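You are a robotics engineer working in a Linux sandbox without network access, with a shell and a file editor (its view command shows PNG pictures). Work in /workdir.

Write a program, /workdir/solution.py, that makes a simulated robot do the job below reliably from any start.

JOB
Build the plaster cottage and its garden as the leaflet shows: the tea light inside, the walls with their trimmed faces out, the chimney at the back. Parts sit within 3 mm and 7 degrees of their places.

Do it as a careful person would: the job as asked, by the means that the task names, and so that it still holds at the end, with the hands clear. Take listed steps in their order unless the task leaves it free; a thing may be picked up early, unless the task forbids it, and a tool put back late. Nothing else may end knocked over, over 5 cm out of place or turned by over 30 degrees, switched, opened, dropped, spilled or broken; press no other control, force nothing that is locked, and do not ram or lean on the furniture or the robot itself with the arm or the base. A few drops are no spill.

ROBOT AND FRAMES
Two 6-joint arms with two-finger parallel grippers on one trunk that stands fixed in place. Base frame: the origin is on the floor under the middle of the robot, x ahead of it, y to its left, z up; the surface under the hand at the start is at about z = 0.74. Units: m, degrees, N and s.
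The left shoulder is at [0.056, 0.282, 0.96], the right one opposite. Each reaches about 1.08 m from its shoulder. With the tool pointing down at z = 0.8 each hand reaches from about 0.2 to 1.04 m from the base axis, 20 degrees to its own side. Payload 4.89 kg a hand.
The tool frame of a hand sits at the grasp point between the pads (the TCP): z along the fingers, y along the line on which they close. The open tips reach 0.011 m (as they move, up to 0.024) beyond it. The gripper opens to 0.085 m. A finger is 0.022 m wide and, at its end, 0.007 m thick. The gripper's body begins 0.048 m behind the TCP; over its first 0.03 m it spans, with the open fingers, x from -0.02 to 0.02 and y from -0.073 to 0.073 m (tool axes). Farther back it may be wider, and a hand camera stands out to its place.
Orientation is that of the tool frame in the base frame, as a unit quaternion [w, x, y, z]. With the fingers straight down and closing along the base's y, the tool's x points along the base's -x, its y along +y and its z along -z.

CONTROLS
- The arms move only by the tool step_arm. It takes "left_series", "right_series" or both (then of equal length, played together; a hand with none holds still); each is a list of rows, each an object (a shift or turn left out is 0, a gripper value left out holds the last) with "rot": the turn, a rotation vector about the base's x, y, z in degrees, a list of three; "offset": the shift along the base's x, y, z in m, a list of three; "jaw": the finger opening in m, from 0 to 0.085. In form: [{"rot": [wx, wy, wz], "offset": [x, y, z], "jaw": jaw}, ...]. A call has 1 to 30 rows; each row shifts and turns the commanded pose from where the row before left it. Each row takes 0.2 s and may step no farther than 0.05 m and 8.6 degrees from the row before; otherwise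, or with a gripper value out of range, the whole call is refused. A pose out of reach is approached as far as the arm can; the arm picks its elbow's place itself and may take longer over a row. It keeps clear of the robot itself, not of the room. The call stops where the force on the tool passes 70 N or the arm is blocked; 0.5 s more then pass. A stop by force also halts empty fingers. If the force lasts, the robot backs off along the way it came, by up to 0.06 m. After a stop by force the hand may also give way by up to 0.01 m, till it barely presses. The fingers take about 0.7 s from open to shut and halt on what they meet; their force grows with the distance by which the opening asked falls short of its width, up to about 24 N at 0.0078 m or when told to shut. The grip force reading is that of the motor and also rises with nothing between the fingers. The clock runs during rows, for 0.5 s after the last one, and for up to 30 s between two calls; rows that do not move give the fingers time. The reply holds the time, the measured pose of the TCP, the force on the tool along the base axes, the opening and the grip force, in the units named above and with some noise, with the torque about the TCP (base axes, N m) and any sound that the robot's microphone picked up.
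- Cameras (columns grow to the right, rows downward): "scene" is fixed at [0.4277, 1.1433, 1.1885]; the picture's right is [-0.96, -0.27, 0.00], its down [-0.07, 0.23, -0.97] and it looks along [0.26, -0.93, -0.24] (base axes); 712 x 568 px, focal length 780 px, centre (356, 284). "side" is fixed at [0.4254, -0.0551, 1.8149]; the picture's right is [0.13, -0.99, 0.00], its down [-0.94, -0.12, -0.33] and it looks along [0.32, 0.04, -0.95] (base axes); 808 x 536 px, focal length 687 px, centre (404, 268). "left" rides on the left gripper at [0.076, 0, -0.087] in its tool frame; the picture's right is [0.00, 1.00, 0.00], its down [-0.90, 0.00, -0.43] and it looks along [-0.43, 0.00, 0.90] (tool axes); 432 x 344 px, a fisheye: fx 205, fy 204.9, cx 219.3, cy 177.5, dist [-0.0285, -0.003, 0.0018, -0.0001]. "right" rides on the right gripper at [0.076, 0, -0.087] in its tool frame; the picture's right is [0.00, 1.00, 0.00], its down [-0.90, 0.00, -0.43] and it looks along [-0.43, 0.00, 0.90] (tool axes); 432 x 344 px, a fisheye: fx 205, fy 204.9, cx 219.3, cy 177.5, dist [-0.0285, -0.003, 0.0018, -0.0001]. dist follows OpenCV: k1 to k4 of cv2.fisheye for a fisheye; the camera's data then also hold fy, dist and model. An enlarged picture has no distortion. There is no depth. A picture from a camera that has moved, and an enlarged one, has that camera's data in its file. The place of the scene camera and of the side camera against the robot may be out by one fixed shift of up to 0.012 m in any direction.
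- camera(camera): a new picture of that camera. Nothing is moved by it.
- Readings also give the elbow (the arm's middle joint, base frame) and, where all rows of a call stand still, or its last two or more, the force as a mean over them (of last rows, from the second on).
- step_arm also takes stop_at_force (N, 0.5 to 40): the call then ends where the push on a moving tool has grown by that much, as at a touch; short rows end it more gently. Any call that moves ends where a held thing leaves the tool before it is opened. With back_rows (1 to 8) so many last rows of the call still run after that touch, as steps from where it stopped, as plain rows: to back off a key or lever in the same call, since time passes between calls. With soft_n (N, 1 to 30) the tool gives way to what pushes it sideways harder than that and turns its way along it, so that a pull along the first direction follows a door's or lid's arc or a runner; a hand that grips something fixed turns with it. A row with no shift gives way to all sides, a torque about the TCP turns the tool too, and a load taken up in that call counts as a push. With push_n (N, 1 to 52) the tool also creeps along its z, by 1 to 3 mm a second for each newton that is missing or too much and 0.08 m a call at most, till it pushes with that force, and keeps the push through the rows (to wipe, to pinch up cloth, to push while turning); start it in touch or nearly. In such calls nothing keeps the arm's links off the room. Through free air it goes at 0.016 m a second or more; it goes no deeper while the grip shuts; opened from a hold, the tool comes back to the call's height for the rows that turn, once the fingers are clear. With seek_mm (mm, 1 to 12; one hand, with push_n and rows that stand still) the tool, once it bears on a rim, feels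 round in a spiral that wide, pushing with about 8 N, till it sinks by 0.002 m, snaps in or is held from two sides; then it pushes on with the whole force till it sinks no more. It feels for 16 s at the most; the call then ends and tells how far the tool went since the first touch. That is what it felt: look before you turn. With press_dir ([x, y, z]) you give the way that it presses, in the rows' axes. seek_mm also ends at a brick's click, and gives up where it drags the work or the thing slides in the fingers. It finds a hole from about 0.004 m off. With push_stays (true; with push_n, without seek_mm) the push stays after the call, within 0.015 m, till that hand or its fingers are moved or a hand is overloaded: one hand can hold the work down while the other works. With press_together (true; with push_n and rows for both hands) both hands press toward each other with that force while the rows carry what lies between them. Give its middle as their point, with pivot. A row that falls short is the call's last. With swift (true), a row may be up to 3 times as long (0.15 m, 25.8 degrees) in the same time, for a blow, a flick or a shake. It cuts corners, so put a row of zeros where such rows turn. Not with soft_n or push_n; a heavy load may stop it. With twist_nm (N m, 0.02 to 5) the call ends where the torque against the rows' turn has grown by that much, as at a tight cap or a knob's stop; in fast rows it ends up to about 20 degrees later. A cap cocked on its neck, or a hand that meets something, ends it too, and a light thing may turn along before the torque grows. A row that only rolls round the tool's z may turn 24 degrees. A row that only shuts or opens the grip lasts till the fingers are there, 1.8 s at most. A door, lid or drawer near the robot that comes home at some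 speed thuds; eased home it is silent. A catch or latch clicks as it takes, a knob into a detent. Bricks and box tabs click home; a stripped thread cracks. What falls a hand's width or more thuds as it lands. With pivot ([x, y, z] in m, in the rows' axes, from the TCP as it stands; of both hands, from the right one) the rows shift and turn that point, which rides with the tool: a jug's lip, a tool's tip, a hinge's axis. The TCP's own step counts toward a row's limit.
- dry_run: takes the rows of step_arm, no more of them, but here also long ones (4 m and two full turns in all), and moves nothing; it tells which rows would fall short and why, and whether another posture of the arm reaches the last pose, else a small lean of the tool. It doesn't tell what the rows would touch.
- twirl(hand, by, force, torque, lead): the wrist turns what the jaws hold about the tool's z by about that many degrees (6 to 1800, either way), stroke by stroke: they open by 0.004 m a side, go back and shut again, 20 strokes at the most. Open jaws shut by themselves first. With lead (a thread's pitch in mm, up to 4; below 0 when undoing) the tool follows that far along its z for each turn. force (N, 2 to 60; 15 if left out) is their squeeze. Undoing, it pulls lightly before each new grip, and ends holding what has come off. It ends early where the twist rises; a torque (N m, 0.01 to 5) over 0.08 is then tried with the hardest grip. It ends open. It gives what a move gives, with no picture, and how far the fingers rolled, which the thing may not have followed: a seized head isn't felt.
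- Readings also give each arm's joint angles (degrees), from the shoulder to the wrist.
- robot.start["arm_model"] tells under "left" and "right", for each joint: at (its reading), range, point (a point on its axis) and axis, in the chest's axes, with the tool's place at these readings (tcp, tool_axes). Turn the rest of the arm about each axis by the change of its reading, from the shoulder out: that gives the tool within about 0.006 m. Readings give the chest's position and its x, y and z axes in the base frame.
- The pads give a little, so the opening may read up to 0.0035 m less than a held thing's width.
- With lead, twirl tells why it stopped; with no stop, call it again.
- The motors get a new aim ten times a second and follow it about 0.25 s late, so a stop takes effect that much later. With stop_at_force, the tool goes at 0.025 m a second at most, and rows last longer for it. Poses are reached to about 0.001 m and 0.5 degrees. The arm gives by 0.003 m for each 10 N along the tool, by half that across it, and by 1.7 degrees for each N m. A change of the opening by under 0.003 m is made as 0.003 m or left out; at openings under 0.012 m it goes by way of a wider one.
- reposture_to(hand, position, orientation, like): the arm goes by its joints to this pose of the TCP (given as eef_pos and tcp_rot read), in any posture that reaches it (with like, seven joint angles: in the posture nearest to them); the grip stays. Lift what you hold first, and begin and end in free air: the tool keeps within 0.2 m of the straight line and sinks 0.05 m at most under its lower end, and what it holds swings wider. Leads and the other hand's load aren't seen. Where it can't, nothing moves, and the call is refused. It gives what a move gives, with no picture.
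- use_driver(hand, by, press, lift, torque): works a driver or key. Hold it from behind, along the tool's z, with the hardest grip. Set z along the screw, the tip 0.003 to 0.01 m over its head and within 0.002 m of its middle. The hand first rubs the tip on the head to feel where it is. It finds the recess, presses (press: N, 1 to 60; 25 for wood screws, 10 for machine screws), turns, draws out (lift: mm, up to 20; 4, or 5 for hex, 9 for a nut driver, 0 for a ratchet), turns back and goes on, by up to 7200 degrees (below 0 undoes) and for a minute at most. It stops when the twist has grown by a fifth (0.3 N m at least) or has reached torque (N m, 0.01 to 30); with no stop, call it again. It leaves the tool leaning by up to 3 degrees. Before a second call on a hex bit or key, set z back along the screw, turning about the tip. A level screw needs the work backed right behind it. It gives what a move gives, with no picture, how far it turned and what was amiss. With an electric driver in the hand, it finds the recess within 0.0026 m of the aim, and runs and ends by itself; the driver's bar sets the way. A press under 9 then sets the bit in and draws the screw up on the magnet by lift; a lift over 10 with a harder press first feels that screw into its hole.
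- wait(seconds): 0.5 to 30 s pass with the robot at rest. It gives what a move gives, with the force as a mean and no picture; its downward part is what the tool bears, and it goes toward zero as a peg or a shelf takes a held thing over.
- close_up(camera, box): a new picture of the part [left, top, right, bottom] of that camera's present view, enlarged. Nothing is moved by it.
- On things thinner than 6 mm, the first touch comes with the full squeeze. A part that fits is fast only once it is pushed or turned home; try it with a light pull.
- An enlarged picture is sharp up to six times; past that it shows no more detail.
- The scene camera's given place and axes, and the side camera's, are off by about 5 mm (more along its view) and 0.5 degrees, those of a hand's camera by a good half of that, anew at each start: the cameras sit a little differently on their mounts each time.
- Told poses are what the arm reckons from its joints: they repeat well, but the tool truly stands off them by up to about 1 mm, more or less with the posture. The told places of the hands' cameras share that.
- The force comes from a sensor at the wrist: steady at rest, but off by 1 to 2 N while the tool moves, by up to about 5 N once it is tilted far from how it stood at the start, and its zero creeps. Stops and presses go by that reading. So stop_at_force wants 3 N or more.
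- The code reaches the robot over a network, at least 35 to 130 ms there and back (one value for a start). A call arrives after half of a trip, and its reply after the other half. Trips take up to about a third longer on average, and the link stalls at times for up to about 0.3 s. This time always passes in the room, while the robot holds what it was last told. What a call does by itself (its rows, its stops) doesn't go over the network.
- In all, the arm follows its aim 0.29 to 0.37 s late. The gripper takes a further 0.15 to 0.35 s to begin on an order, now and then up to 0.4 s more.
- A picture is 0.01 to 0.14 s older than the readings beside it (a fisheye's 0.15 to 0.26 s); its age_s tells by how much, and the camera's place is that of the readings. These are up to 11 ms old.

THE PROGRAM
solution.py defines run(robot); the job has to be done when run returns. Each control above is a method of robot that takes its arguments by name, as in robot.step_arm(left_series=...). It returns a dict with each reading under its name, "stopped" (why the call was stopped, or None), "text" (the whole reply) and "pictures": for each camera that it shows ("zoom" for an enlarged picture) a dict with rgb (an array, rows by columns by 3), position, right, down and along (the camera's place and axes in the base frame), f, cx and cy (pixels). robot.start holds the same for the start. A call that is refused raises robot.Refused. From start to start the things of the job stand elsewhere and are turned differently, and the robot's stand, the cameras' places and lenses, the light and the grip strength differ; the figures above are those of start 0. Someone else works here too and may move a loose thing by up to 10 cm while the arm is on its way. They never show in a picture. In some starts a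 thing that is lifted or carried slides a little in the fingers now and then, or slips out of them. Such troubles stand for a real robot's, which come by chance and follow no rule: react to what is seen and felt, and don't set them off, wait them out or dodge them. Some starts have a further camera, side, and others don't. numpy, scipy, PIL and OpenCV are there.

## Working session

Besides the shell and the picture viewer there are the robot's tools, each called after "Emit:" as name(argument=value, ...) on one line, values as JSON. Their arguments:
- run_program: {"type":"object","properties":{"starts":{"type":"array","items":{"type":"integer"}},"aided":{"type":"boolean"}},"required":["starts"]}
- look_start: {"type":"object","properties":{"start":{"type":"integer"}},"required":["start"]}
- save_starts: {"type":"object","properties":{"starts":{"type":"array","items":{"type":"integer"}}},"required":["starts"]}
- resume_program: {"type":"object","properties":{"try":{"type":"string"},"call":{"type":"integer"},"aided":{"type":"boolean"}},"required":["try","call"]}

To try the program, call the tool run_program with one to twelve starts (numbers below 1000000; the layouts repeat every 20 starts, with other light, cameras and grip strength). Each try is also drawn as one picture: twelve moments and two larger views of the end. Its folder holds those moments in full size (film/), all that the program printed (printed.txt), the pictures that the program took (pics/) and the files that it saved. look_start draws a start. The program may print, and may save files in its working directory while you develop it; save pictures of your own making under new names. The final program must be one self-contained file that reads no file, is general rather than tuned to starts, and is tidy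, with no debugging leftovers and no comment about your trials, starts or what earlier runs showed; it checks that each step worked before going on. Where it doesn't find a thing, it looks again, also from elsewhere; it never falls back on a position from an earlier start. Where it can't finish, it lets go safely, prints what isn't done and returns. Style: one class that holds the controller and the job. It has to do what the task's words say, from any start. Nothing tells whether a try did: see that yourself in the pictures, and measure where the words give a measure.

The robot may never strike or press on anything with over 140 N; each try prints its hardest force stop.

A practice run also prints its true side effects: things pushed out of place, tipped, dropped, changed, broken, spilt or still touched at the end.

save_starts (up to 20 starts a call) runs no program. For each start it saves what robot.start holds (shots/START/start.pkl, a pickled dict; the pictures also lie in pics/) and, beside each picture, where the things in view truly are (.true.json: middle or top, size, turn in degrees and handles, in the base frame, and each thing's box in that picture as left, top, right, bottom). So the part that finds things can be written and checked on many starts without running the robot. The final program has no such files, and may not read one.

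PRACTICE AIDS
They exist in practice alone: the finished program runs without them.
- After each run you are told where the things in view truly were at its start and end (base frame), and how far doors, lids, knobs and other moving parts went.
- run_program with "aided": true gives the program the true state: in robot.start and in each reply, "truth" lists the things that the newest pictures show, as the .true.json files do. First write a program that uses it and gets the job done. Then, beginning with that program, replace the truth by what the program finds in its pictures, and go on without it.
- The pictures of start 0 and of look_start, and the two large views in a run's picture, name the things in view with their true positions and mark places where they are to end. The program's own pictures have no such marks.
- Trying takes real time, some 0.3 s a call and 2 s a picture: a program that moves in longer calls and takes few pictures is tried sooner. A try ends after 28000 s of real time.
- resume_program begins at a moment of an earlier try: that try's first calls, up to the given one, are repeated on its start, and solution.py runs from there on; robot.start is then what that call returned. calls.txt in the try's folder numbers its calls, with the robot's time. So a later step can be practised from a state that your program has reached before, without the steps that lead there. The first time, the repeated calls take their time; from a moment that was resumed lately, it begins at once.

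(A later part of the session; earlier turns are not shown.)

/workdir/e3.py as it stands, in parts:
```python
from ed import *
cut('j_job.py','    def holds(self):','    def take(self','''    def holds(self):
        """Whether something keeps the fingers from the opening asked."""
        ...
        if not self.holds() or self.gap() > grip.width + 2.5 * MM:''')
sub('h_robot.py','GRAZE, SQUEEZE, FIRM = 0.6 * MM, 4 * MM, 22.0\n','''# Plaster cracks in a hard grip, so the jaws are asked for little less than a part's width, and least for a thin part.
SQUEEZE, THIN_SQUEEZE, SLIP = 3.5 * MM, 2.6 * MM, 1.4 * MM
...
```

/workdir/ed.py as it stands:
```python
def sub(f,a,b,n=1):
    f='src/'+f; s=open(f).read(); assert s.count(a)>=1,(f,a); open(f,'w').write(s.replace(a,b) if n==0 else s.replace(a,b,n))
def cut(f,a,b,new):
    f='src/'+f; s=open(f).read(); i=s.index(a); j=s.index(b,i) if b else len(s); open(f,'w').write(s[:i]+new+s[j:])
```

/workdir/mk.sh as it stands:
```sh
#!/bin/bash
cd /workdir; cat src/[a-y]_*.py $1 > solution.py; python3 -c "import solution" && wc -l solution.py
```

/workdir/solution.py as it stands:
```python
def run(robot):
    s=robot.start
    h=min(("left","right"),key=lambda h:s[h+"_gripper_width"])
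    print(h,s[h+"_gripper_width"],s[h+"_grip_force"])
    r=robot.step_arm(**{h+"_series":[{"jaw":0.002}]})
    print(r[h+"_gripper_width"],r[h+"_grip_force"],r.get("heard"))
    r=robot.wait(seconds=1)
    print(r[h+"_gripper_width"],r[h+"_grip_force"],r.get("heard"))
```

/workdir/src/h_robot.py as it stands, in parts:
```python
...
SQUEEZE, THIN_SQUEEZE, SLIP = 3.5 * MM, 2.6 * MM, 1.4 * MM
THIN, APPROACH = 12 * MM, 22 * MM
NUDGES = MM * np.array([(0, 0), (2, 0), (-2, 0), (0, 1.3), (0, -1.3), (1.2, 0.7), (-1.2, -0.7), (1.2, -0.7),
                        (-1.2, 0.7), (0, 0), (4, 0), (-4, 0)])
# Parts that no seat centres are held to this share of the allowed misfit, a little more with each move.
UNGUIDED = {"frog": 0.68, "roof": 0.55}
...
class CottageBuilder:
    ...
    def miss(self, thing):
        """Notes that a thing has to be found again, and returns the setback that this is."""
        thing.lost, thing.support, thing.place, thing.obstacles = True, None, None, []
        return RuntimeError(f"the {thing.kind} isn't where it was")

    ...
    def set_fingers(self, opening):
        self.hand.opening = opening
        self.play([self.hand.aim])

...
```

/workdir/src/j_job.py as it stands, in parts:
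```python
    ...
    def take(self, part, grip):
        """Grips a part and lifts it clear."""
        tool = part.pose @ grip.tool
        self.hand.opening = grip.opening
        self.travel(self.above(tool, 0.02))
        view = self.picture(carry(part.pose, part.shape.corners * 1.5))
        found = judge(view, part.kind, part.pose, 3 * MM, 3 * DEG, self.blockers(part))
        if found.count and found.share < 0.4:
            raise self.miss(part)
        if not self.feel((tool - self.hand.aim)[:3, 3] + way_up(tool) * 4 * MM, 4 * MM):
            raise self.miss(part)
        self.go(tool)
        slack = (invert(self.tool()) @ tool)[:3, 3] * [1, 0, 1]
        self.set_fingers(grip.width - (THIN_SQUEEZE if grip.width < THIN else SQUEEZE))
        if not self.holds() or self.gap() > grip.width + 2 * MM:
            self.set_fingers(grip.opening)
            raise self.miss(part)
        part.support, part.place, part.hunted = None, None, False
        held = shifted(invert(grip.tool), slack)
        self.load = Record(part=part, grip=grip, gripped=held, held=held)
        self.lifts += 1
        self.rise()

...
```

Emit:
resume_program(try="018_start1", call=69)

```text
start 1: the program ran to its end; ended at 117 s after 2 calls; force stops 0; side effects: ct back is still touched; picture: runs/049_start1/film.png
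truly, at the start (base frame, m): garden base middle [0.868, -0.186, 0.748], turned 96.0 degrees; door gable middle [0.892, 0.119, 0.797], turned -95.0 degrees; heart gable middle [0.882, 0.007, 0.797], turned -95.0 degrees; window wall middle [0.827, 0.124, 0.776], turned -95.0 degrees; picket fence middle [0.762, 0.13, 0.768], turned -95.0 degrees; window wall middle [0.817, 0.013, 0.776], turned -95.0 degrees; picket fence middle [0.752, 0.019, 0.768], turned -95.0 degrees; cottage roof middle [0.876, -0.421, 0.78], turned 4.0 degrees; chimney middle [0.946, -0.525, 0.754], turned -87.0 degrees; battery tea light middle [0.712, -0.134, 0.758], turned -131.0 degrees; garden tree middle [0.734, -0.359, 0.772], turned -173.0 degrees; garden tree middle [0.763, -0.523, 0.772], turned 166.0 degrees; toadstool middle [0.682, -0.063, 0.758], turned -173.0 degrees; pond frog middle [0.725, -0.292, 0.746], turned 75.0 degrees; gift bow cast middle [0.727, 0.371, 0.746], turned -75.0 degrees
truly, at the end (base frame, m): garden base middle [0.868, -0.186, 0.748], turned 96.0 degrees; door gable middle [0.892, 0.119, 0.797], turned -95.0 degrees; heart gable middle [0.882, 0.007, 0.798], turned -95.0 degrees; window wall middle [0.827, 0.124, 0.776], turned -95.0 degrees; picket fence middle [0.762, 0.13, 0.768], turned -95.0 degrees; window wall middle [0.817, 0.013, 0.776], turned -95.0 degrees; picket fence middle [0.752, 0.019, 0.768], turned -95.0 degrees; cottage roof middle [0.876, -0.421, 0.78], turned 4.0 degrees; chimney middle [0.946, -0.525, 0.754], turned -87.0 degrees; battery tea light middle [0.84, -0.189, 0.766], turned -140.0 degrees; garden tree middle [0.734, -0.359, 0.772], turned -173.0 degrees; garden tree middle [0.763, -0.523, 0.772], turned 166.0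 degrees; toadstool middle [0.682, -0.063, 0.758], turned -173.0 degrees; pond frog middle [0.725, -0.292, 0.746], turned 75.0 degrees; panel rack middle [0.822, 0.069, 0.748], turned -95.0 degrees; leaflet middle [1.138, -0.191, 0.873], turned -83.0 degrees
right 0.0099 8.8
0.0099 21.3 None
0.0099 21.8 None
```

Emit:
resume_program(try="040_start56", call=344)

```text
start 56: the program ran to its end; ended at 600 s after 2 calls; force stops 0; side effects: ct fence1 is still touched; picture: runs/050_start56/film.png
truly, at the start (base frame, m): garden base middle [0.776, -0.105, 0.748], turned -90.0 degrees; door gable middle [0.784, 0.204, 0.797], turned -101.0 degrees; heart gable middle [0.762, 0.095, 0.797], turned -101.0 degrees; window wall middle [0.72, 0.217, 0.776], turned -101.0 degrees; picket fence middle [0.656, 0.23, 0.768], turned -101.0 degrees; window wall middle [0.699, 0.107, 0.776], turned -101.0 degrees; picket fence middle [0.635, 0.12, 0.768], turned -101.0 degrees; cottage roof middle [0.774, -0.398, 0.78], turned -43.0 degrees; chimney middle [0.798, -0.524, 0.754], turned 135.0 degrees; battery tea light middle [0.615, 0.005, 0.758], turned 95.0 degrees; garden tree middle [0.595, -0.447, 0.772], turned -100.0 degrees; garden tree middle [0.699, -0.279, 0.772], turned -81.0 degrees; toadstool middle [0.648, -0.333, 0.758], turned -95.0 degrees; pond frog middle [0.571, -0.118, 0.746], turned -40.0 degrees; panel rack middle [0.709, 0.162, 0.748], turned -101.0 degrees; gift bow cast middle [0.627, 0.471, 0.746], turned -75.0 degrees
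truly, at the end (base frame, m): garden base middle [0.776, -0.106, 0.748], turned -91.0 degrees; door gable middle [0.764, -0.106, 0.797], turned -92.0 degrees; heart gable middle [0.844, -0.106, 0.797], turned 90.0 degrees; window wall middle [0.805, -0.071, 0.776], turned 180.0 degrees; picket fence middle [0.656, 0.23, 0.768], turned -101.0 degrees; window wall middle [0.804, -0.141, 0.776], turned -1.0 degrees; picket fence middle [0.635, 0.12, 0.768], turned -101.0 degrees; cottage roof middle [0.803, -0.106, 0.835], turned -90.0 degrees; chimney middle [0.837, -0.106, 0.878], turned 179.0 degrees; battery tea light middle [0.804, -0.106, 0.765], turned 79.0 degrees; garden tree middle [0.829, -0.021, 0.78], turned -23.0 degrees; garden tree middle [0.828, -0.192, 0.78], turned -7.0 degrees; toadstool middle [0.755, -0.026, 0.766], turned 174.0 degrees; pond frog middle [0.756, -0.184, 0.758], turned -93.0 degrees; panel rack middle [0.709, 0.162, 0.748], turned -101.0 degrees; gift bow cast middle [0.627, 0.471, 0.746], turned -75.0 degrees
right 0.0081 32.5
0.0081 32.7 None
0.0081 32.1 None
```

```bash
cd /workdir && python3 - <<'EOF'
from ed import sub
sub('j_job.py','''            raise self.miss(part)
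        part.support, part.place, part.hunted = None, None, False
''','''            raise self.miss(part)
        if grip.width < THIN and self.readings[self.hand.name + "_grip_force"] < FIRM_GRIP:
            self.set_fingers(NARROWEST)
        part.support, part.place, part.hunted = None, None, False
''')
sub('h_robot.py','''THIN, APPROACH = 12 * MM, 22 * MM
''','''THIN, APPROACH = 12 * MM, 22 * MM
# A thin part would turn between the pads in a grip weaker than this, so the jaws are then asked to close further.
FIRM_GRIP, NARROWEST = 12.0, 2 * MM
''')
EOF
grep -n "NARROWEST\|FIRM_GRIP" src/*.py; ./mk.sh; cat t50.py; python3 t50.py 040 2>&1 | tail -30
```

```text
src/h_robot.py:22:FIRM_GRIP, NARROWEST = 12.0, 2 * MM
src/j_job.py:80:        if grip.width < THIN and self.readings[self.hand.name + "_grip_force"] < FIRM_GRIP:
src/j_job.py:81:            self.set_fingers(NARROWEST)
1912 solution.py
from dev import *
rows=[]
for d in sorted(glob.glob('runs/02[5-9]_*')+glob.glob('runs/03[012]_*')):
    fs=sorted(glob.glob(d+'/v*.pkl'))
    if not fs: continue
    S={}
    for f in fs[::-1][:25]:
        p=pickle.load(open(f,'rb'))
        for t in p['truth'] or []: S.setdefault(t['name'],t)
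    if 'cottage roof' not in S or S['cottage roof']['centre'][2]<.83 or 'chimney' not in S or S['chimney']['centre'][2]<.87 or 'garden base' not in S: continue
    B=invert(upright(*S['garden base']['centre'][:2],.74,S['garden base']['yaw']*DEG)); g=lambda n:carry(B,S[n]['centre'])*1000
    r=g('cottage roof')-[0,28,94]; c=g('chimney')-[0,62,138]; a=g('door gable')-[0,-12,57]; b=g('heart gable')-[0,68,57]
    rows.append(np.r_[r,c,a[1],b[1]])
R=np.array(rows); print(len(R)); print('mean',R.mean(0)); print('sd',R.std(0)); print(np.sort(R[:,1]).round(1)); print(np.sort(length(R[:,3:5])).round(1))
31
mean [-0.16  0.    0.71 -0.28 -0.03  0.71 -0.98  0.63]
sd [0.53 0.92 0.45 0.91 1.15 0.45 2.18 1.8 ]
[-2.  -1.6 -1.2 -0.9 -0.9 -0.9 -0.8 -0.8 -0.7 -0.5 -0.4 -0.   0.   0.   0.   0.   0.   0.1  0.1  0.1  0.1  0.1  0.8  1.   1.   1.   1.   1.   1.1  1.3  2.1]
[0.  0.1 0.8 0.8 0.8 0.8 0.9 1.  1.1 1.1 1.1 1.2 1.2 1.2 1.3 1.3 1.3 1.3 1.4 1.4 1.6 1.6 1.6 1.7 1.9 1.9 2.  2.2 2.2 2.3 3.2]
```

```bash
cd /workdir && cat src/i_look.py; cat src/b_models.py
```

```text
    # ------------------------------------------------------------ looking

    def picture(self, points=None):
        """A new view; enlarged to frame the points, if any are given."""
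        name, lens = self.hand.name, self.hand.lens
        if points is None:
            picture = self.robot.camera(camera=name)["pictures"][name]
        else:
            lens.camera = self.tool() @ self.hand.seat @ self.hand.mount
            pixels = np.clip(project(lens, points), 0, lens.size)
            low, high = pixels.min(axis=0), pixels.max(axis=0)
            half = np.clip((high - low).max() / 2, 36, 140)
            middle = np.clip((low + high) / 2, half, lens.size - half)
            frame = np.rint(np.r_[middle - half, middle + half]).astype(int).tolist()
            picture = self.robot.close_up(camera=name, box=frame)["pictures"]["zoom"]
        view = make_view(picture, self.hand.mount, self.hand.balance)
        view.tool = view.told @ invert(self.hand.seat)
        view.fingers = (view.tool, gripper(self.gap()).solid, 2 * MM)
        if self.load:
            self.settle(self.load.part, view.tool @ self.load.held)
        return view

    @staticmethod
    def bearing(name, point):
        out = point - SHOULDERS[name]
        return np.arctan2(out[1], out[0])

    def station(self, name, target, yaws, tilts, distances, thing=None):
        """The easiest pose from which a hand's camera is aimed at the target, with little of the thing hidden; or None.

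        The yaws count from the arm's bearing. A loose panel is better seen by its face than edge on.
        """
        choices = product(self.bearing(name, target) + np.radians(yaws), np.radians(tilts), distances)
        tools = np.array([aimed_at(target, *choice) for choice in choices])
        costs = strain(name, tools)
        for k in np.flatnonzero(np.isfinite(costs)) if thing else ():
            eye = carry(tools[k], CAMERA_PLACE)
            costs[k] += 8 * hidden(eye, carry(thing.pose, thing.shape.points[::8]), self.blockers(thing)).mean()
            if thing.kind in PANELS and thing.support is None and abs(unit(eye - target) @ thing.pose[:3, 1]) < 0.35:
                costs[k] += 5
        skin, obstacles = self.cargo() if self.load else gripper(WIDEST).skin, self.obstacles()
        for k in np.argsort(costs, kind="stable")[:np.isfinite(costs).sum()]:
            if room_for(name, tools[k], skin, obstacles) > 0.02:
                return tools[k]
        return None

    def visit(self, target, tilts, distances, thing=None):
        """Aims the camera at the target, with the other hand if this one can't; False if neither can."""
        for name in sorted(HANDS, key=lambda name: name != self.hand.name)[:1 if self.load else 2]:
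            tool = self.station(name, target, (0, 25, -25, 50, -50, 80, -80), tilts, distances, thing)
            if tool is not None:
                self.use(name)
                if not self.load:
                    self.hand.opening = WIDEST
                self.travel(tool)
                return True
        return False

    def tour(self, target, points, stations):
        """Views of the points from those of the stations (yaws, tilts, distance) that the working hand can take."""
        views = []
        for yaws, tilts, distance in stations:
            tool = self.station(self.hand.name, target, yaws, tilts, (distance, distance + 0.04))
            if tool is not None:
                self.travel(tool)
                views.append(self.picture(points))
        return views

    def calibrate(self, thing):
        """Finds how the working hand's camera truly sits, from several views of a thing; returns the last view."""
        target = carry(thing.pose, UP * PLATE * MM)
        square = wrap(heading(thing.pose) + np.pi / 2 - self.bearing(self.hand.name, target), np.pi) / DEG
        views = self.tour(target, carry(thing.pose, np.vstack([thing.shape.corners * 1.1, (0, 0, 0.1)])),
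                          [((-80, -60), (16, 28), 0.24), ((0,), (16, 28), 0.38), ((80, 60), (16, 28), 0.24),
                           ((square, square / 2), (36, 44), 0.29)])
        mount, frame = calibrate(views, thing.shape, thing.pose, self.hand.mount, TABLE, self.blockers(thing))
        for view in views:
            view.camera = view.told @ mount
        checks = [fit([view], thing.shape, frame, [MM, MM, 0, 0, 0, DEG / 3], self.blockers(thing)) for view in views]
        if sum(found.share > 0.6 for found in checks) < 3:
            raise self.miss(thing)
        self.hand.mount, self.hand.calibrated = mount, True
        self.settle(thing, upright(*frame[:2, 3], TABLE, heading(frame)))
        return views[-1]

    def unexplained(self, view, point, thing):
        """Whether a patch of colour at this point may be the thing, given the others that are known."""
        others = [other for other in self.things if other is not thing and self.known(other)]
        foot = np.array([[*point[:2], TABLE + 5 * MM]])
        return (0.4 < point[0] < 1.3 and self.wall < point[1] < 0.42
                and clearance(foot, [piece for other in others for piece in other.obstacles], 0.02) > 8 * MM
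                and unhidden(view, point[None], [(other.pose, other.shape.solid, 0) for other in others])[0])

    def sighting(self, view, thing):
        """The best sign in the view of a lost thing that stands on the table, or None."""
        riders = [(invert(thing.pose) @ other.pose, other.shape.solid, 4 * MM) for other in self.riders(thing)]
        results = search(view, thing.kind, TABLE, self.blockers(), riders,
                         lambda point: self.unexplained(view, point, thing))
        for found in results:
            found.merit *= min(1.0, found.whole / (0.5 if thing.kind in FURNISHINGS else 0.95)) ** 2
            if thing is self.rack and thing.pose is not None and found.pose[:3, 0] @ thing.pose[:3, 0] < 0:
                found.pose = found.pose @ upright(0, 0, 0, np.pi)
        return max(results, key=lambda found: found.merit, default=None)

    def scout(self, point, things):
        """Looks down at a point for those of the things that are lost; returns the signs of them that aren't sure."""
        lost = [thing for thing in things if thing.lost]
        point = np.array([point[0], max(point[1], self.wall + 0.13), TABLE])
        if lost and not self.load:
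            self.use("left" if point[1] > 0.1 else "right")
        if not lost or not self.visit(point, (8, 16, 24, 32, 40, 48), (0.45,)):
            return []
        views, signs = {}, []
        for thing in lost:
            wide = thing.kind in FURNISHINGS
            if wide not in views:
                views[wide] = self.picture(None if wide else post(oval(*point[:2], TILE_RADIUS), [TABLE + 0.02]))
            found = self.sighting(views[wide], thing)
            if not found or found.merit <= LIKELY:
                continue
            if found.merit > SURE and (thing is self.leaflet or length(found.pose[:3, 3] - point) < 1.2 * TILE_RADIUS):
                self.settle(thing, found.pose)
            else:
                signs.append((found, thing, views[wide]))
        return signs

    def look_for(self, things):
        """Searches the table tile by tile, from where the things were last seen; each unsure sign gets its own look."""
        last_seen = [thing.pose[:2, 3] for thing in things if thing.lost and thing.pose is not None]
        doubtful = []
        for point in last_seen + sorted(TILES, key=lambda tile: length(tile - last_seen[0]) if last_seen else 0):
            for sign in self.scout(point, things):
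                doubtful += [sign, *self.scout(sign[0].pose[:2, 3], [sign[1]])]
        for found, thing, view in sorted(doubtful, key=lambda sign: -sign[0].merit):
            if thing.lost and self.unexplained(view, carry(found.pose, thing.shape.middle), thing):
                self.settle(thing, found.pose)

    def locate(self, part, point):
        """The best fit of a lost part, however it may lie, to views of a point from three sides; None with no view."""
        centre = np.array([point[0], max(point[1], self.wall + 0.1), TABLE])
        if not self.load:
            self.use("left" if centre[1] > 0.05 else "right")
        if not self.visit(centre, (8, 16, 24, 32, 40), (0.4,)):
            return None
        views = [self.picture(post(oval(*centre[:2], HUNT_RADIUS + part.shape.radius), [TABLE + 0.02]))]
        for thing in (self.base, self.rack):
            if length(thing.pose[:3, 3] - centre) < HUNT_RADIUS and not self.confirm(views[0], thing, 8 * MM, 8 * DEG):
                raise self.miss(thing)
        frames = likely_poses(views[0], part.kind, centre, self.blockers()) + [part.pose] * (part.pose is not None)
        views += self.tour(centre, post(oval(*centre[:2], HUNT_RADIUS + part.shape.radius / 2), [TABLE + 0.02]),
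                           [((-80, -60, -40), (28, 36, 44), 0.3), ((80, 60, 40), (28, 36, 44), 0.3)])
        return hunt(views, part.kind, frames, self.blockers())

    def track_down(self, part):
        """Looks ever farther from where a part was last seen; a doubtful find counts only if there is no better."""
        last_seen = part.pose[:2, 3] if part.pose is not None else np.array(TILES[0])
        grid = box(np.arange(0.6, 1.05, 0.2), np.arange(-0.65, 0.4, 0.2), [0])[:, :2]
        finds = []
        for point in [last_seen, *sorted(grid, key=lambda point: length(point - last_seen))]:
            found = self.locate(part, point)
            if found and found.merit > LIKELY:
                finds = [found]
                break
            if found and found.merit > LIKELY / 2:
                finds.append(found)
        if not finds:
            raise RuntimeError(f"the {part.kind} can't be found")
        best = max(finds, key=lambda found: found.merit / (0.5 + length(found.pose[:2, 3] - last_seen)))
        self.settle(part, squared_up(part.kind, best.pose, TABLE))
        part.hunted = True

    def find_wall(self):
        if self.visit(np.array([*TILES[0], TABLE]), (8, 16), (0.45,)):
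            end = table_end(self.picture(), TABLE)
            if end is not None:
                self.wall = min(self.wall, end - 0.02)

    def survey(self):
        """Finds whatever is lost or not yet known, and calibrates each hand's camera once."""
        right, left = (self.hands[name] for name in HANDS)
        if not right.calibrated:
            self.use("right")
            self.find_wall()
        self.look_for([self.base, self.rack] + [self.leaflet] * (not right.calibrated))
        if self.base.lost or self.rack.lost:
            raise RuntimeError("the base or the rack can't be found")
        if not left.calibrated and not any(thing.support is self.rack for thing in self.things):
            for _, x, y in RACK_SLOTS:
                self.add("door gable", self.rack.pose @ upright(x * MM, y * MM, FLOOR * MM), self.rack)
        if not right.calibrated:
            self.use("right")
            self.calibrate(self.base)
        self.look_for([thing for thing in self.things if thing.pose is None and thing is not self.leaflet])
        if not left.calibrated:
            self.use("left")
            view = self.calibrate(self.rack)
            self.things = [thing for thing in self.things if thing.support is not self.rack]
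            frame, panels = rack_contents(view, self.rack.pose, self.blockers())
            self.settle(self.rack, frame)
            for kind, found in panels:
                self.add(kind, found.pose, self.rack)
                if found.merit < LIKELY:
                    self.miss(self.things[-1])
        for part in self.things:
            if part.lost and part is not self.leaflet:
                self.track_down(part)

    def confirm(self, view, thing, shift, turn, least=0.4):
        """Renews a thing's pose from the view; False if that share of its edges, or a part's colours, aren't there."""
        found = judge(view, thing.kind, thing.pose, shift, turn, self.blockers(thing))
        there = (found.share > least and length(found.change[:2]) < 1.6 * shift
                 and (found.merit > LIKELY or least < SURE))
        if there:
            self.settle(thing, found.pose)
        return there

    def inspect(self, part, tilts, least=SURE):
        """Renews a part's pose from close by, and that of the base or rack that it stands on."""
        lost, play = part, (2.5 * MM, 4 * DEG) if part.support else (8 * MM, 8 * DEG)
        for tilts in (tilts, FROM_ELSEWHERE):
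            middle = carry(part.pose, part.shape.middle)
            if self.visit(middle, tilts, np.array([0.16, 0.2, 0.25]) + part.shape.radius, part):
                reach = part.shape.radius + (0.05 if part.support else 0.015)
                view = self.picture(middle + box(*[(-reach * 0.7, reach * 0.7)] * 3))
                lost = part.support if part.support and not self.confirm(view, part.support, 8 * MM, 3 * DEG) else part
                if lost is part and self.confirm(view, part, *play, least):
                    return
        raise self.miss(lost)



# ---------------------------------------------------------------- the kit
# A thing's origin is the middle of its foot. A panel is wide along x and has its trimmed face toward -y;
# the base has its path toward -y, the roof its peg toward +y and the frog its eyes toward +y.

PLATE, POND, FLOOR = 16.0, 12.0, 8.0
SLOT_SIZES = {"gable": (23, 6), "wall": (19, 6), "fence": (26, 5)}
RIDGE_TOP, ROOF_SEAT, PEG = 70.1, 54.5, 34.0
LEAFLET_LEAN = 30 * DEG
FRONT = np.array([0.0, -1.0, 0.0])

# Each place of the leaflet: kind of part, then x, y, z (mm) and turn (degrees) on the base.
PLACES = {
    "tea light": ("light", 0, 28, FLOOR, 0),
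    "back gable": ("heart gable", 0, 68, FLOOR, 180),
    "front gable": ("door gable", 0, -12, FLOOR, 0),
    "left wall": ("wall", -35, 28, FLOOR, -90),
    "right wall": ("wall", 35, 28, FLOOR, 90),
    "roof": ("roof", 0, 28, ROOF_SEAT, 0),
    "chimney": ("chimney", 0, 28 + PEG, ROOF_SEAT + RIDGE_TOP, 0),
    "left tree": ("tree", -86, 52, FLOOR, 0),
    "right tree": ("tree", 86, 52, FLOOR, 0),
    "frog": ("frog", 78, -22, POND, 0),
    "toadstool": ("toadstool", -80, -22, FLOOR, 0),
    "left fence": ("fence", -52, -70, FLOOR, 0),
    "right fence": ("fence", 52, -70, FLOOR, 0),
}
RACK_SLOTS = [(size, x, y) for size, y in (("gable", 65), ("wall", 0), ("fence", -65)) for x in (56, -56)]


def base_shape():
    slots = [oblong(0, y, 23, 6) for y in (68, -12)] + [oblong(x, 28, 6, 19) for x in (-35, 35)]
    slots += [oblong(x, -70, 26, 5) for x in (-52, 52)]
    holes = slots + [oval(0, 28, 18.8), oval(-86, 52, 14.7), oval(86, 52, 14.7), oval(-80, -22, 11.7)]
    pond = oval(78, -22, 22)
    stones = [oval(1, -29, 10, 6.6), oval(-3, -46, 10.6, 7.1), oval(3, -62, 9.2, 6.1), oval(-1, -77, 9.5, 6.4)]
    drawn = [edge for figure in (*holes, pond, *stones) for edge in ring_edges(post(figure, [PLATE]), UP)]
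    lawn = np.array([(x, y) for x in np.linspace(-104, 104, 20) for y in np.linspace(-78, 78, 15)])
    for figure in (*holes, pond, *stones):
        lawn = lawn[outside(hull_planes(post(figure, (-9, 9))), post(lawn, [0])) > 2]
    painted = [("green", spots(post(lawn, [PLATE]), UP)), ("blue", spots(post(oval(78, -22, 15, 9, 12), [POND]), UP)),
               ("not green", spots(post([figure.mean(axis=0) for figure in (*holes, *stones)], [PLATE - 3]), UP))]
    return make_shape([post(oblong(0, 0, 115, 88, 20), (0, PLATE))], 3, painted=painted, drawn=drawn)


def rack_shape():
    wood = post([(x, y) for x in np.linspace(-93, 93, 12) for y in np.linspace(-78, 78, 10)], [PLATE])
    around = post([(x, y) for x in np.linspace(-108, 108, 13) for y in np.linspace(-93, 93, 11)
                   if abs(x) > 100 or abs(y) > 85], [PLATE])
    drawn = [edge for size, x, y in RACK_SLOTS
             for edge in ring_edges(post(oblong(x, y, *SLOT_SIZES[size]), [PLATE]), UP)]
    return make_shape([post(oblong(0, 0, 100, 85, 4), (0, PLATE))], 3, drawn=drawn,
                      painted=[("wood", spots(wood, UP)), ("not wood", spots(around, UP))])


def panel_paint(plain, figures, absent=()):
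    """Marks for a cream panel with coloured figures on its trimmed face; its back shows none, nor the absent ones."""
    return ([(colour, spots(slab(points, [-5]), FRONT)) for colour, points in (("cream", plain), *figures)]
            + [("not " + colour, spots(slab(points, [5]), -FRONT)) for colour, points in (*figures, *absent)]
            + [("cream", spots(slab(plain, [5]), -FRONT))])


def gable_shape(with_door):
    body = [(-40, 8), (40, 8), (40, 58), (0, 98), (-40, 58)]
    trim = [(-35.3, 12.7), (35.3, 12.7), (35.3, 56), (0, 91.4), (-35.3, 56)]
    door = ("blue", oval(0, 28, 7, 11, 10))
    heart = ("rust", [(side * x, z) for x, z in ((17, 51), (15, 44), (9, 36), (3, 31)) for side in (1, -1)])
    plain = [(side * x, z) for x, z in ((19, 21), (27, 21), (27, 31), (28, 41), (28, 51), (15, 66)) for side in (1, -1)]
    painted = panel_paint(plain, [door], [heart]) if with_door else panel_paint(plain, [heart], [door])
    return make_shape([slab(body, (-5, 5)), box((-22, 22), (-5, 5), (0.3, 8))], 1.5, painted=painted,
                      drawn=ring_edges(slab(trim, [-5.1]), FRONT))


def wall_shape():
    shutters, panes = [oblong(x, 33, 5.5, 12) for x in (-18.5, 18.5)], [oblong(x, 34, 4.25, 10) for x in (-5.75, 5.75)]
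    drawn = [edge for figures, side in ((shutters, 1), (panes, -1)) for figure in figures
             for edge in ring_edges(slab(figure, [-5.1 * side]), FRONT * side)]
    painted = panel_paint(list(product((-29, -15, 0, 15, 29), (13, 51))),
                          [("blue", list(product((-21, -16, 16, 21), (27, 33, 39))))])
    return make_shape([box((-34, 34), (-5, 5), (8, 56)), box((-18, 18), (-5, 5), (0.3, 8))], 1.5,
                      painted=painted, drawn=drawn)


def fence_shape():
    pickets = [slab([(x - 4.5, 8), (x + 4.5, 8), (x + 4.5, 34), (x, 39), (x - 4.5, 34)], (-4, 4))
               for x in range(-26, 27, 13)]
    rails = [box((-26, 26), (-4, 4), (8, 13)), box((-26, 26), (-4, 4), (24, 29)), box((-25, 25), (-4, 4), (0.3, 8))]
    return make_shape(pickets + rails, 1.2, ["grey"] * len(pickets))


def roof_shape():
    slopes = [slab([(0, 52.5), (s * 52.5, 0), (s * 57, 0), (s * 57, 4.3), (0, 61.3)], (-54, 54)) for s in (-1, 1)]
    ridge = box((-11, 11), (-54, 54), (51, RIDGE_TOP))
    peg = box((-5, 5), (PEG - 5, PEG + 5), (RIDGE_TOP, 80))
    return make_shape([*slopes, ridge, peg], 2, ["red", "red", "red", "grey"])


def chimney_shape():
    flue = oblong(0, 0, 5.7, 5.7)
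    painted = [("dark", spots(post(oblong(0, 0, 2, 2), [28]), UP)), ("grey", spots(post(oblong(0, 0, 9, 9), [28]), UP))]
    painted += [("grey", spots([side * 12.4 + UP * 25], side)) for side in (X, Y, -X, -Y)]
    return make_shape([box((-10.5, 10.5), (-10.5, 10.5), (0.5, 22)), box((-12.4, 12.4), (-12.4, 12.4), (22, 27.7))], 1,
                      painted=painted, drawn=ring_edges(post(flue, [28]), UP))


def light_shape():
    flame = lathe([(2, 19), (4.2, 23), (4.2, 26), (2.5, 31), (0.6, 35)])
    return make_shape([flame, lathe([(18, 0), (18, 18.8)])], 1.5, ["amber", "grey"])


def tree_shape():
    crown = lathe([(12, 24), (16.5, 30), (16.5, 48), (11.5, 57), (5, 64)])
    return make_shape([crown, lathe([(14, 0), (14, 14)]), lathe([(5, 14), (5, 24)])], 1.5, ["leaf"], rounded=True)


def toadstool_shape():
    cap = lathe([(16, 20), (16, 27.5), (13, 33), (7, 36)])
    return make_shape([cap, lathe([(11, 0), (11, 12), (9, 20)])], 1.5, ["red"], rounded=True)


def frog_shape():
    outlines = [oval(0, 0, 19.2, 11.3), oval(-5.9, 10.6, 6.2, count=20), oval(5.9, 10.6, 6.2, count=20)]
    return make_shape([post(outline, (0.3, 8.5)) for outline in outlines], 1.2, ["lime"] * 3, rounded=True,
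                      bulk=[post(oval(0, 2, 16, 12, 8), (8, 12))])


def leaflet_shape():
    """The origin is the middle of the sheet's lower edge."""
    def on_sheet(points, behind=0):
        return carry(pose(turn=(-LEAFLET_LEAN, 0, 0)), slab(points, np.atleast_1d(behind)))

    facing = carry(pose(turn=(-LEAFLET_LEAN, 0, 0)), FRONT)
    drawings = [(-148, 215), (-52, 198), (52, 204), (154, 204), (-147, 113), (53, 113), (153, 113),
                (-147, 23), (-20, 28), (125, 22)]
    lawns = [(x + dx, z + dz) for x, z in drawings for dx, dz in ((-22, 10), (0, 0), (22, 10))]
    paper = [(x, z) for x in (-100, 0, 100) for z in (95, 125, 160, 255)] + [(-50, 125), (-95, 40), (50, 40), (195, 50)]
    roofs = [(115, 60), (135, 60), (-20, 60), (-142, 148)]
    figures = (("pale green", lawns), ("not pale green", paper), ("red", roofs))
    return make_shape([on_sheet(oblong(0, 154, 210, 154), (0, 2))], 6,
                      painted=[(colour, spots(on_sheet(points), facing)) for colour, points in figures])


SHAPES = {"base": base_shape(), "rack": rack_shape(), "leaflet": leaflet_shape(), "door gable": gable_shape(True),
          "heart gable": gable_shape(False), "wall": wall_shape(), "fence": fence_shape(), "roof": roof_shape(),
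          "chimney": chimney_shape(), "light": light_shape(), "tree": tree_shape(), "toadstool": toadstool_shape(),
          "frog": frog_shape()}


# ---------------------------------------------------------------- the gripper (tool axes)

WIDEST = 85 * MM
CAMERA_PLACE = np.array([0.076, 0, -0.087])


def tip_reach(opening):
    """How far the finger tips reach beyond the TCP."""
    return np.sqrt(0.0575 ** 2 - (opening / 2 - 0.0057) ** 2) - 0.033


def gripper_pieces(opening):
    """Convex pieces of the hand at this opening, the two pads first."""
    inner, tip = opening / 2 / MM, tip_reach(opening) / MM

    def from_tip(*corners):
        return [(inner + out, tip - back) for out, back in corners]

    knuckle = (61 + opening / MM * 0.1, -63 - opening / MM * 0.2)
    pad = [(side * x, tip - back) for x, back in ((8.5, 0), (11, 2.5), (11, 37.5)) for side in (1, -1)]
    outlines = [(7.5, from_tip((7, 6), (11, 6), (13.5, 13), (14, 37), (7, 37))),
                (14, from_tip((2, 37.5), (15, 35), (31, 49), (31, 57), (2, 57))),
                (19.5, from_tip((1, 42), (13, 42)) + [(20, -78), (7, -78)]),
                (12, from_tip((31, 49)) + [knuckle, (knuckle[0] - 8, knuckle[1] - 8), (30, -88)] + from_tip((20, 52)))]
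    pieces = [slab(pad, (side * inner, side * (inner + 7.5))) for side in (1, -1)]
    pieces += [np.array([(x, side * y, z) for y, z in outline for x in (-half, half)])
               for half, outline in outlines for side in (1, -1)]
    pieces += [np.vstack([box((-20, 20), (-36, 36), [-63]), post(oval(0, 0, 39, count=12), (-85, -150))]),
               post(oval(0, 0, 45, count=12), (-150, -290)), box((-62, -35), (-20, 20), (-115, -68)),
               np.vstack([box((58, 100), (-19, 19), (-114, -72)), box([35], (-6, 6), (-120, -100))])]
    return [piece * MM for piece in pieces]


@lru_cache(maxsize=None)
def gripper_model(millimetres):
    """Points on the hand's skin, and the pieces that its own camera sees."""
    pieces = gripper_pieces(millimetres * MM)
    skin = []
    for k, piece in enumerate(pieces):
        spacing = 4 * MM if k < 4 else 7 * MM if k < 10 else 14 * MM
        count = int(ConvexHull(piece).area / spacing ** 2 / 2)
        skin += [piece, sample_edges(hull_edges(piece), spacing)[:, :3], sample_faces(piece, count)[:, :3]]
    return Record(skin=np.vstack(skin), solid=make_solid(pieces[:11]))


def gripper(opening):
    return gripper_model(round(min(opening, WIDEST) / MM))
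```

```bash
cd /workdir && ./mk.sh && cp solution.py tmp/sol_051.py && diff solution.py tmp/sol_041.py
```

```text
1912 solution.py
1191,1192d1190
< # A thin part would turn between the pads in a grip weaker than this, so the jaws are then asked to close further.
< FIRM_GRIP, NARROWEST = 12.0, 2 * MM
1708,1709d1705
<         if grip.width < THIN and self.readings[self.hand.name + "_grip_force"] < FIRM_GRIP:
<             self.set_fingers(NARROWEST)
```

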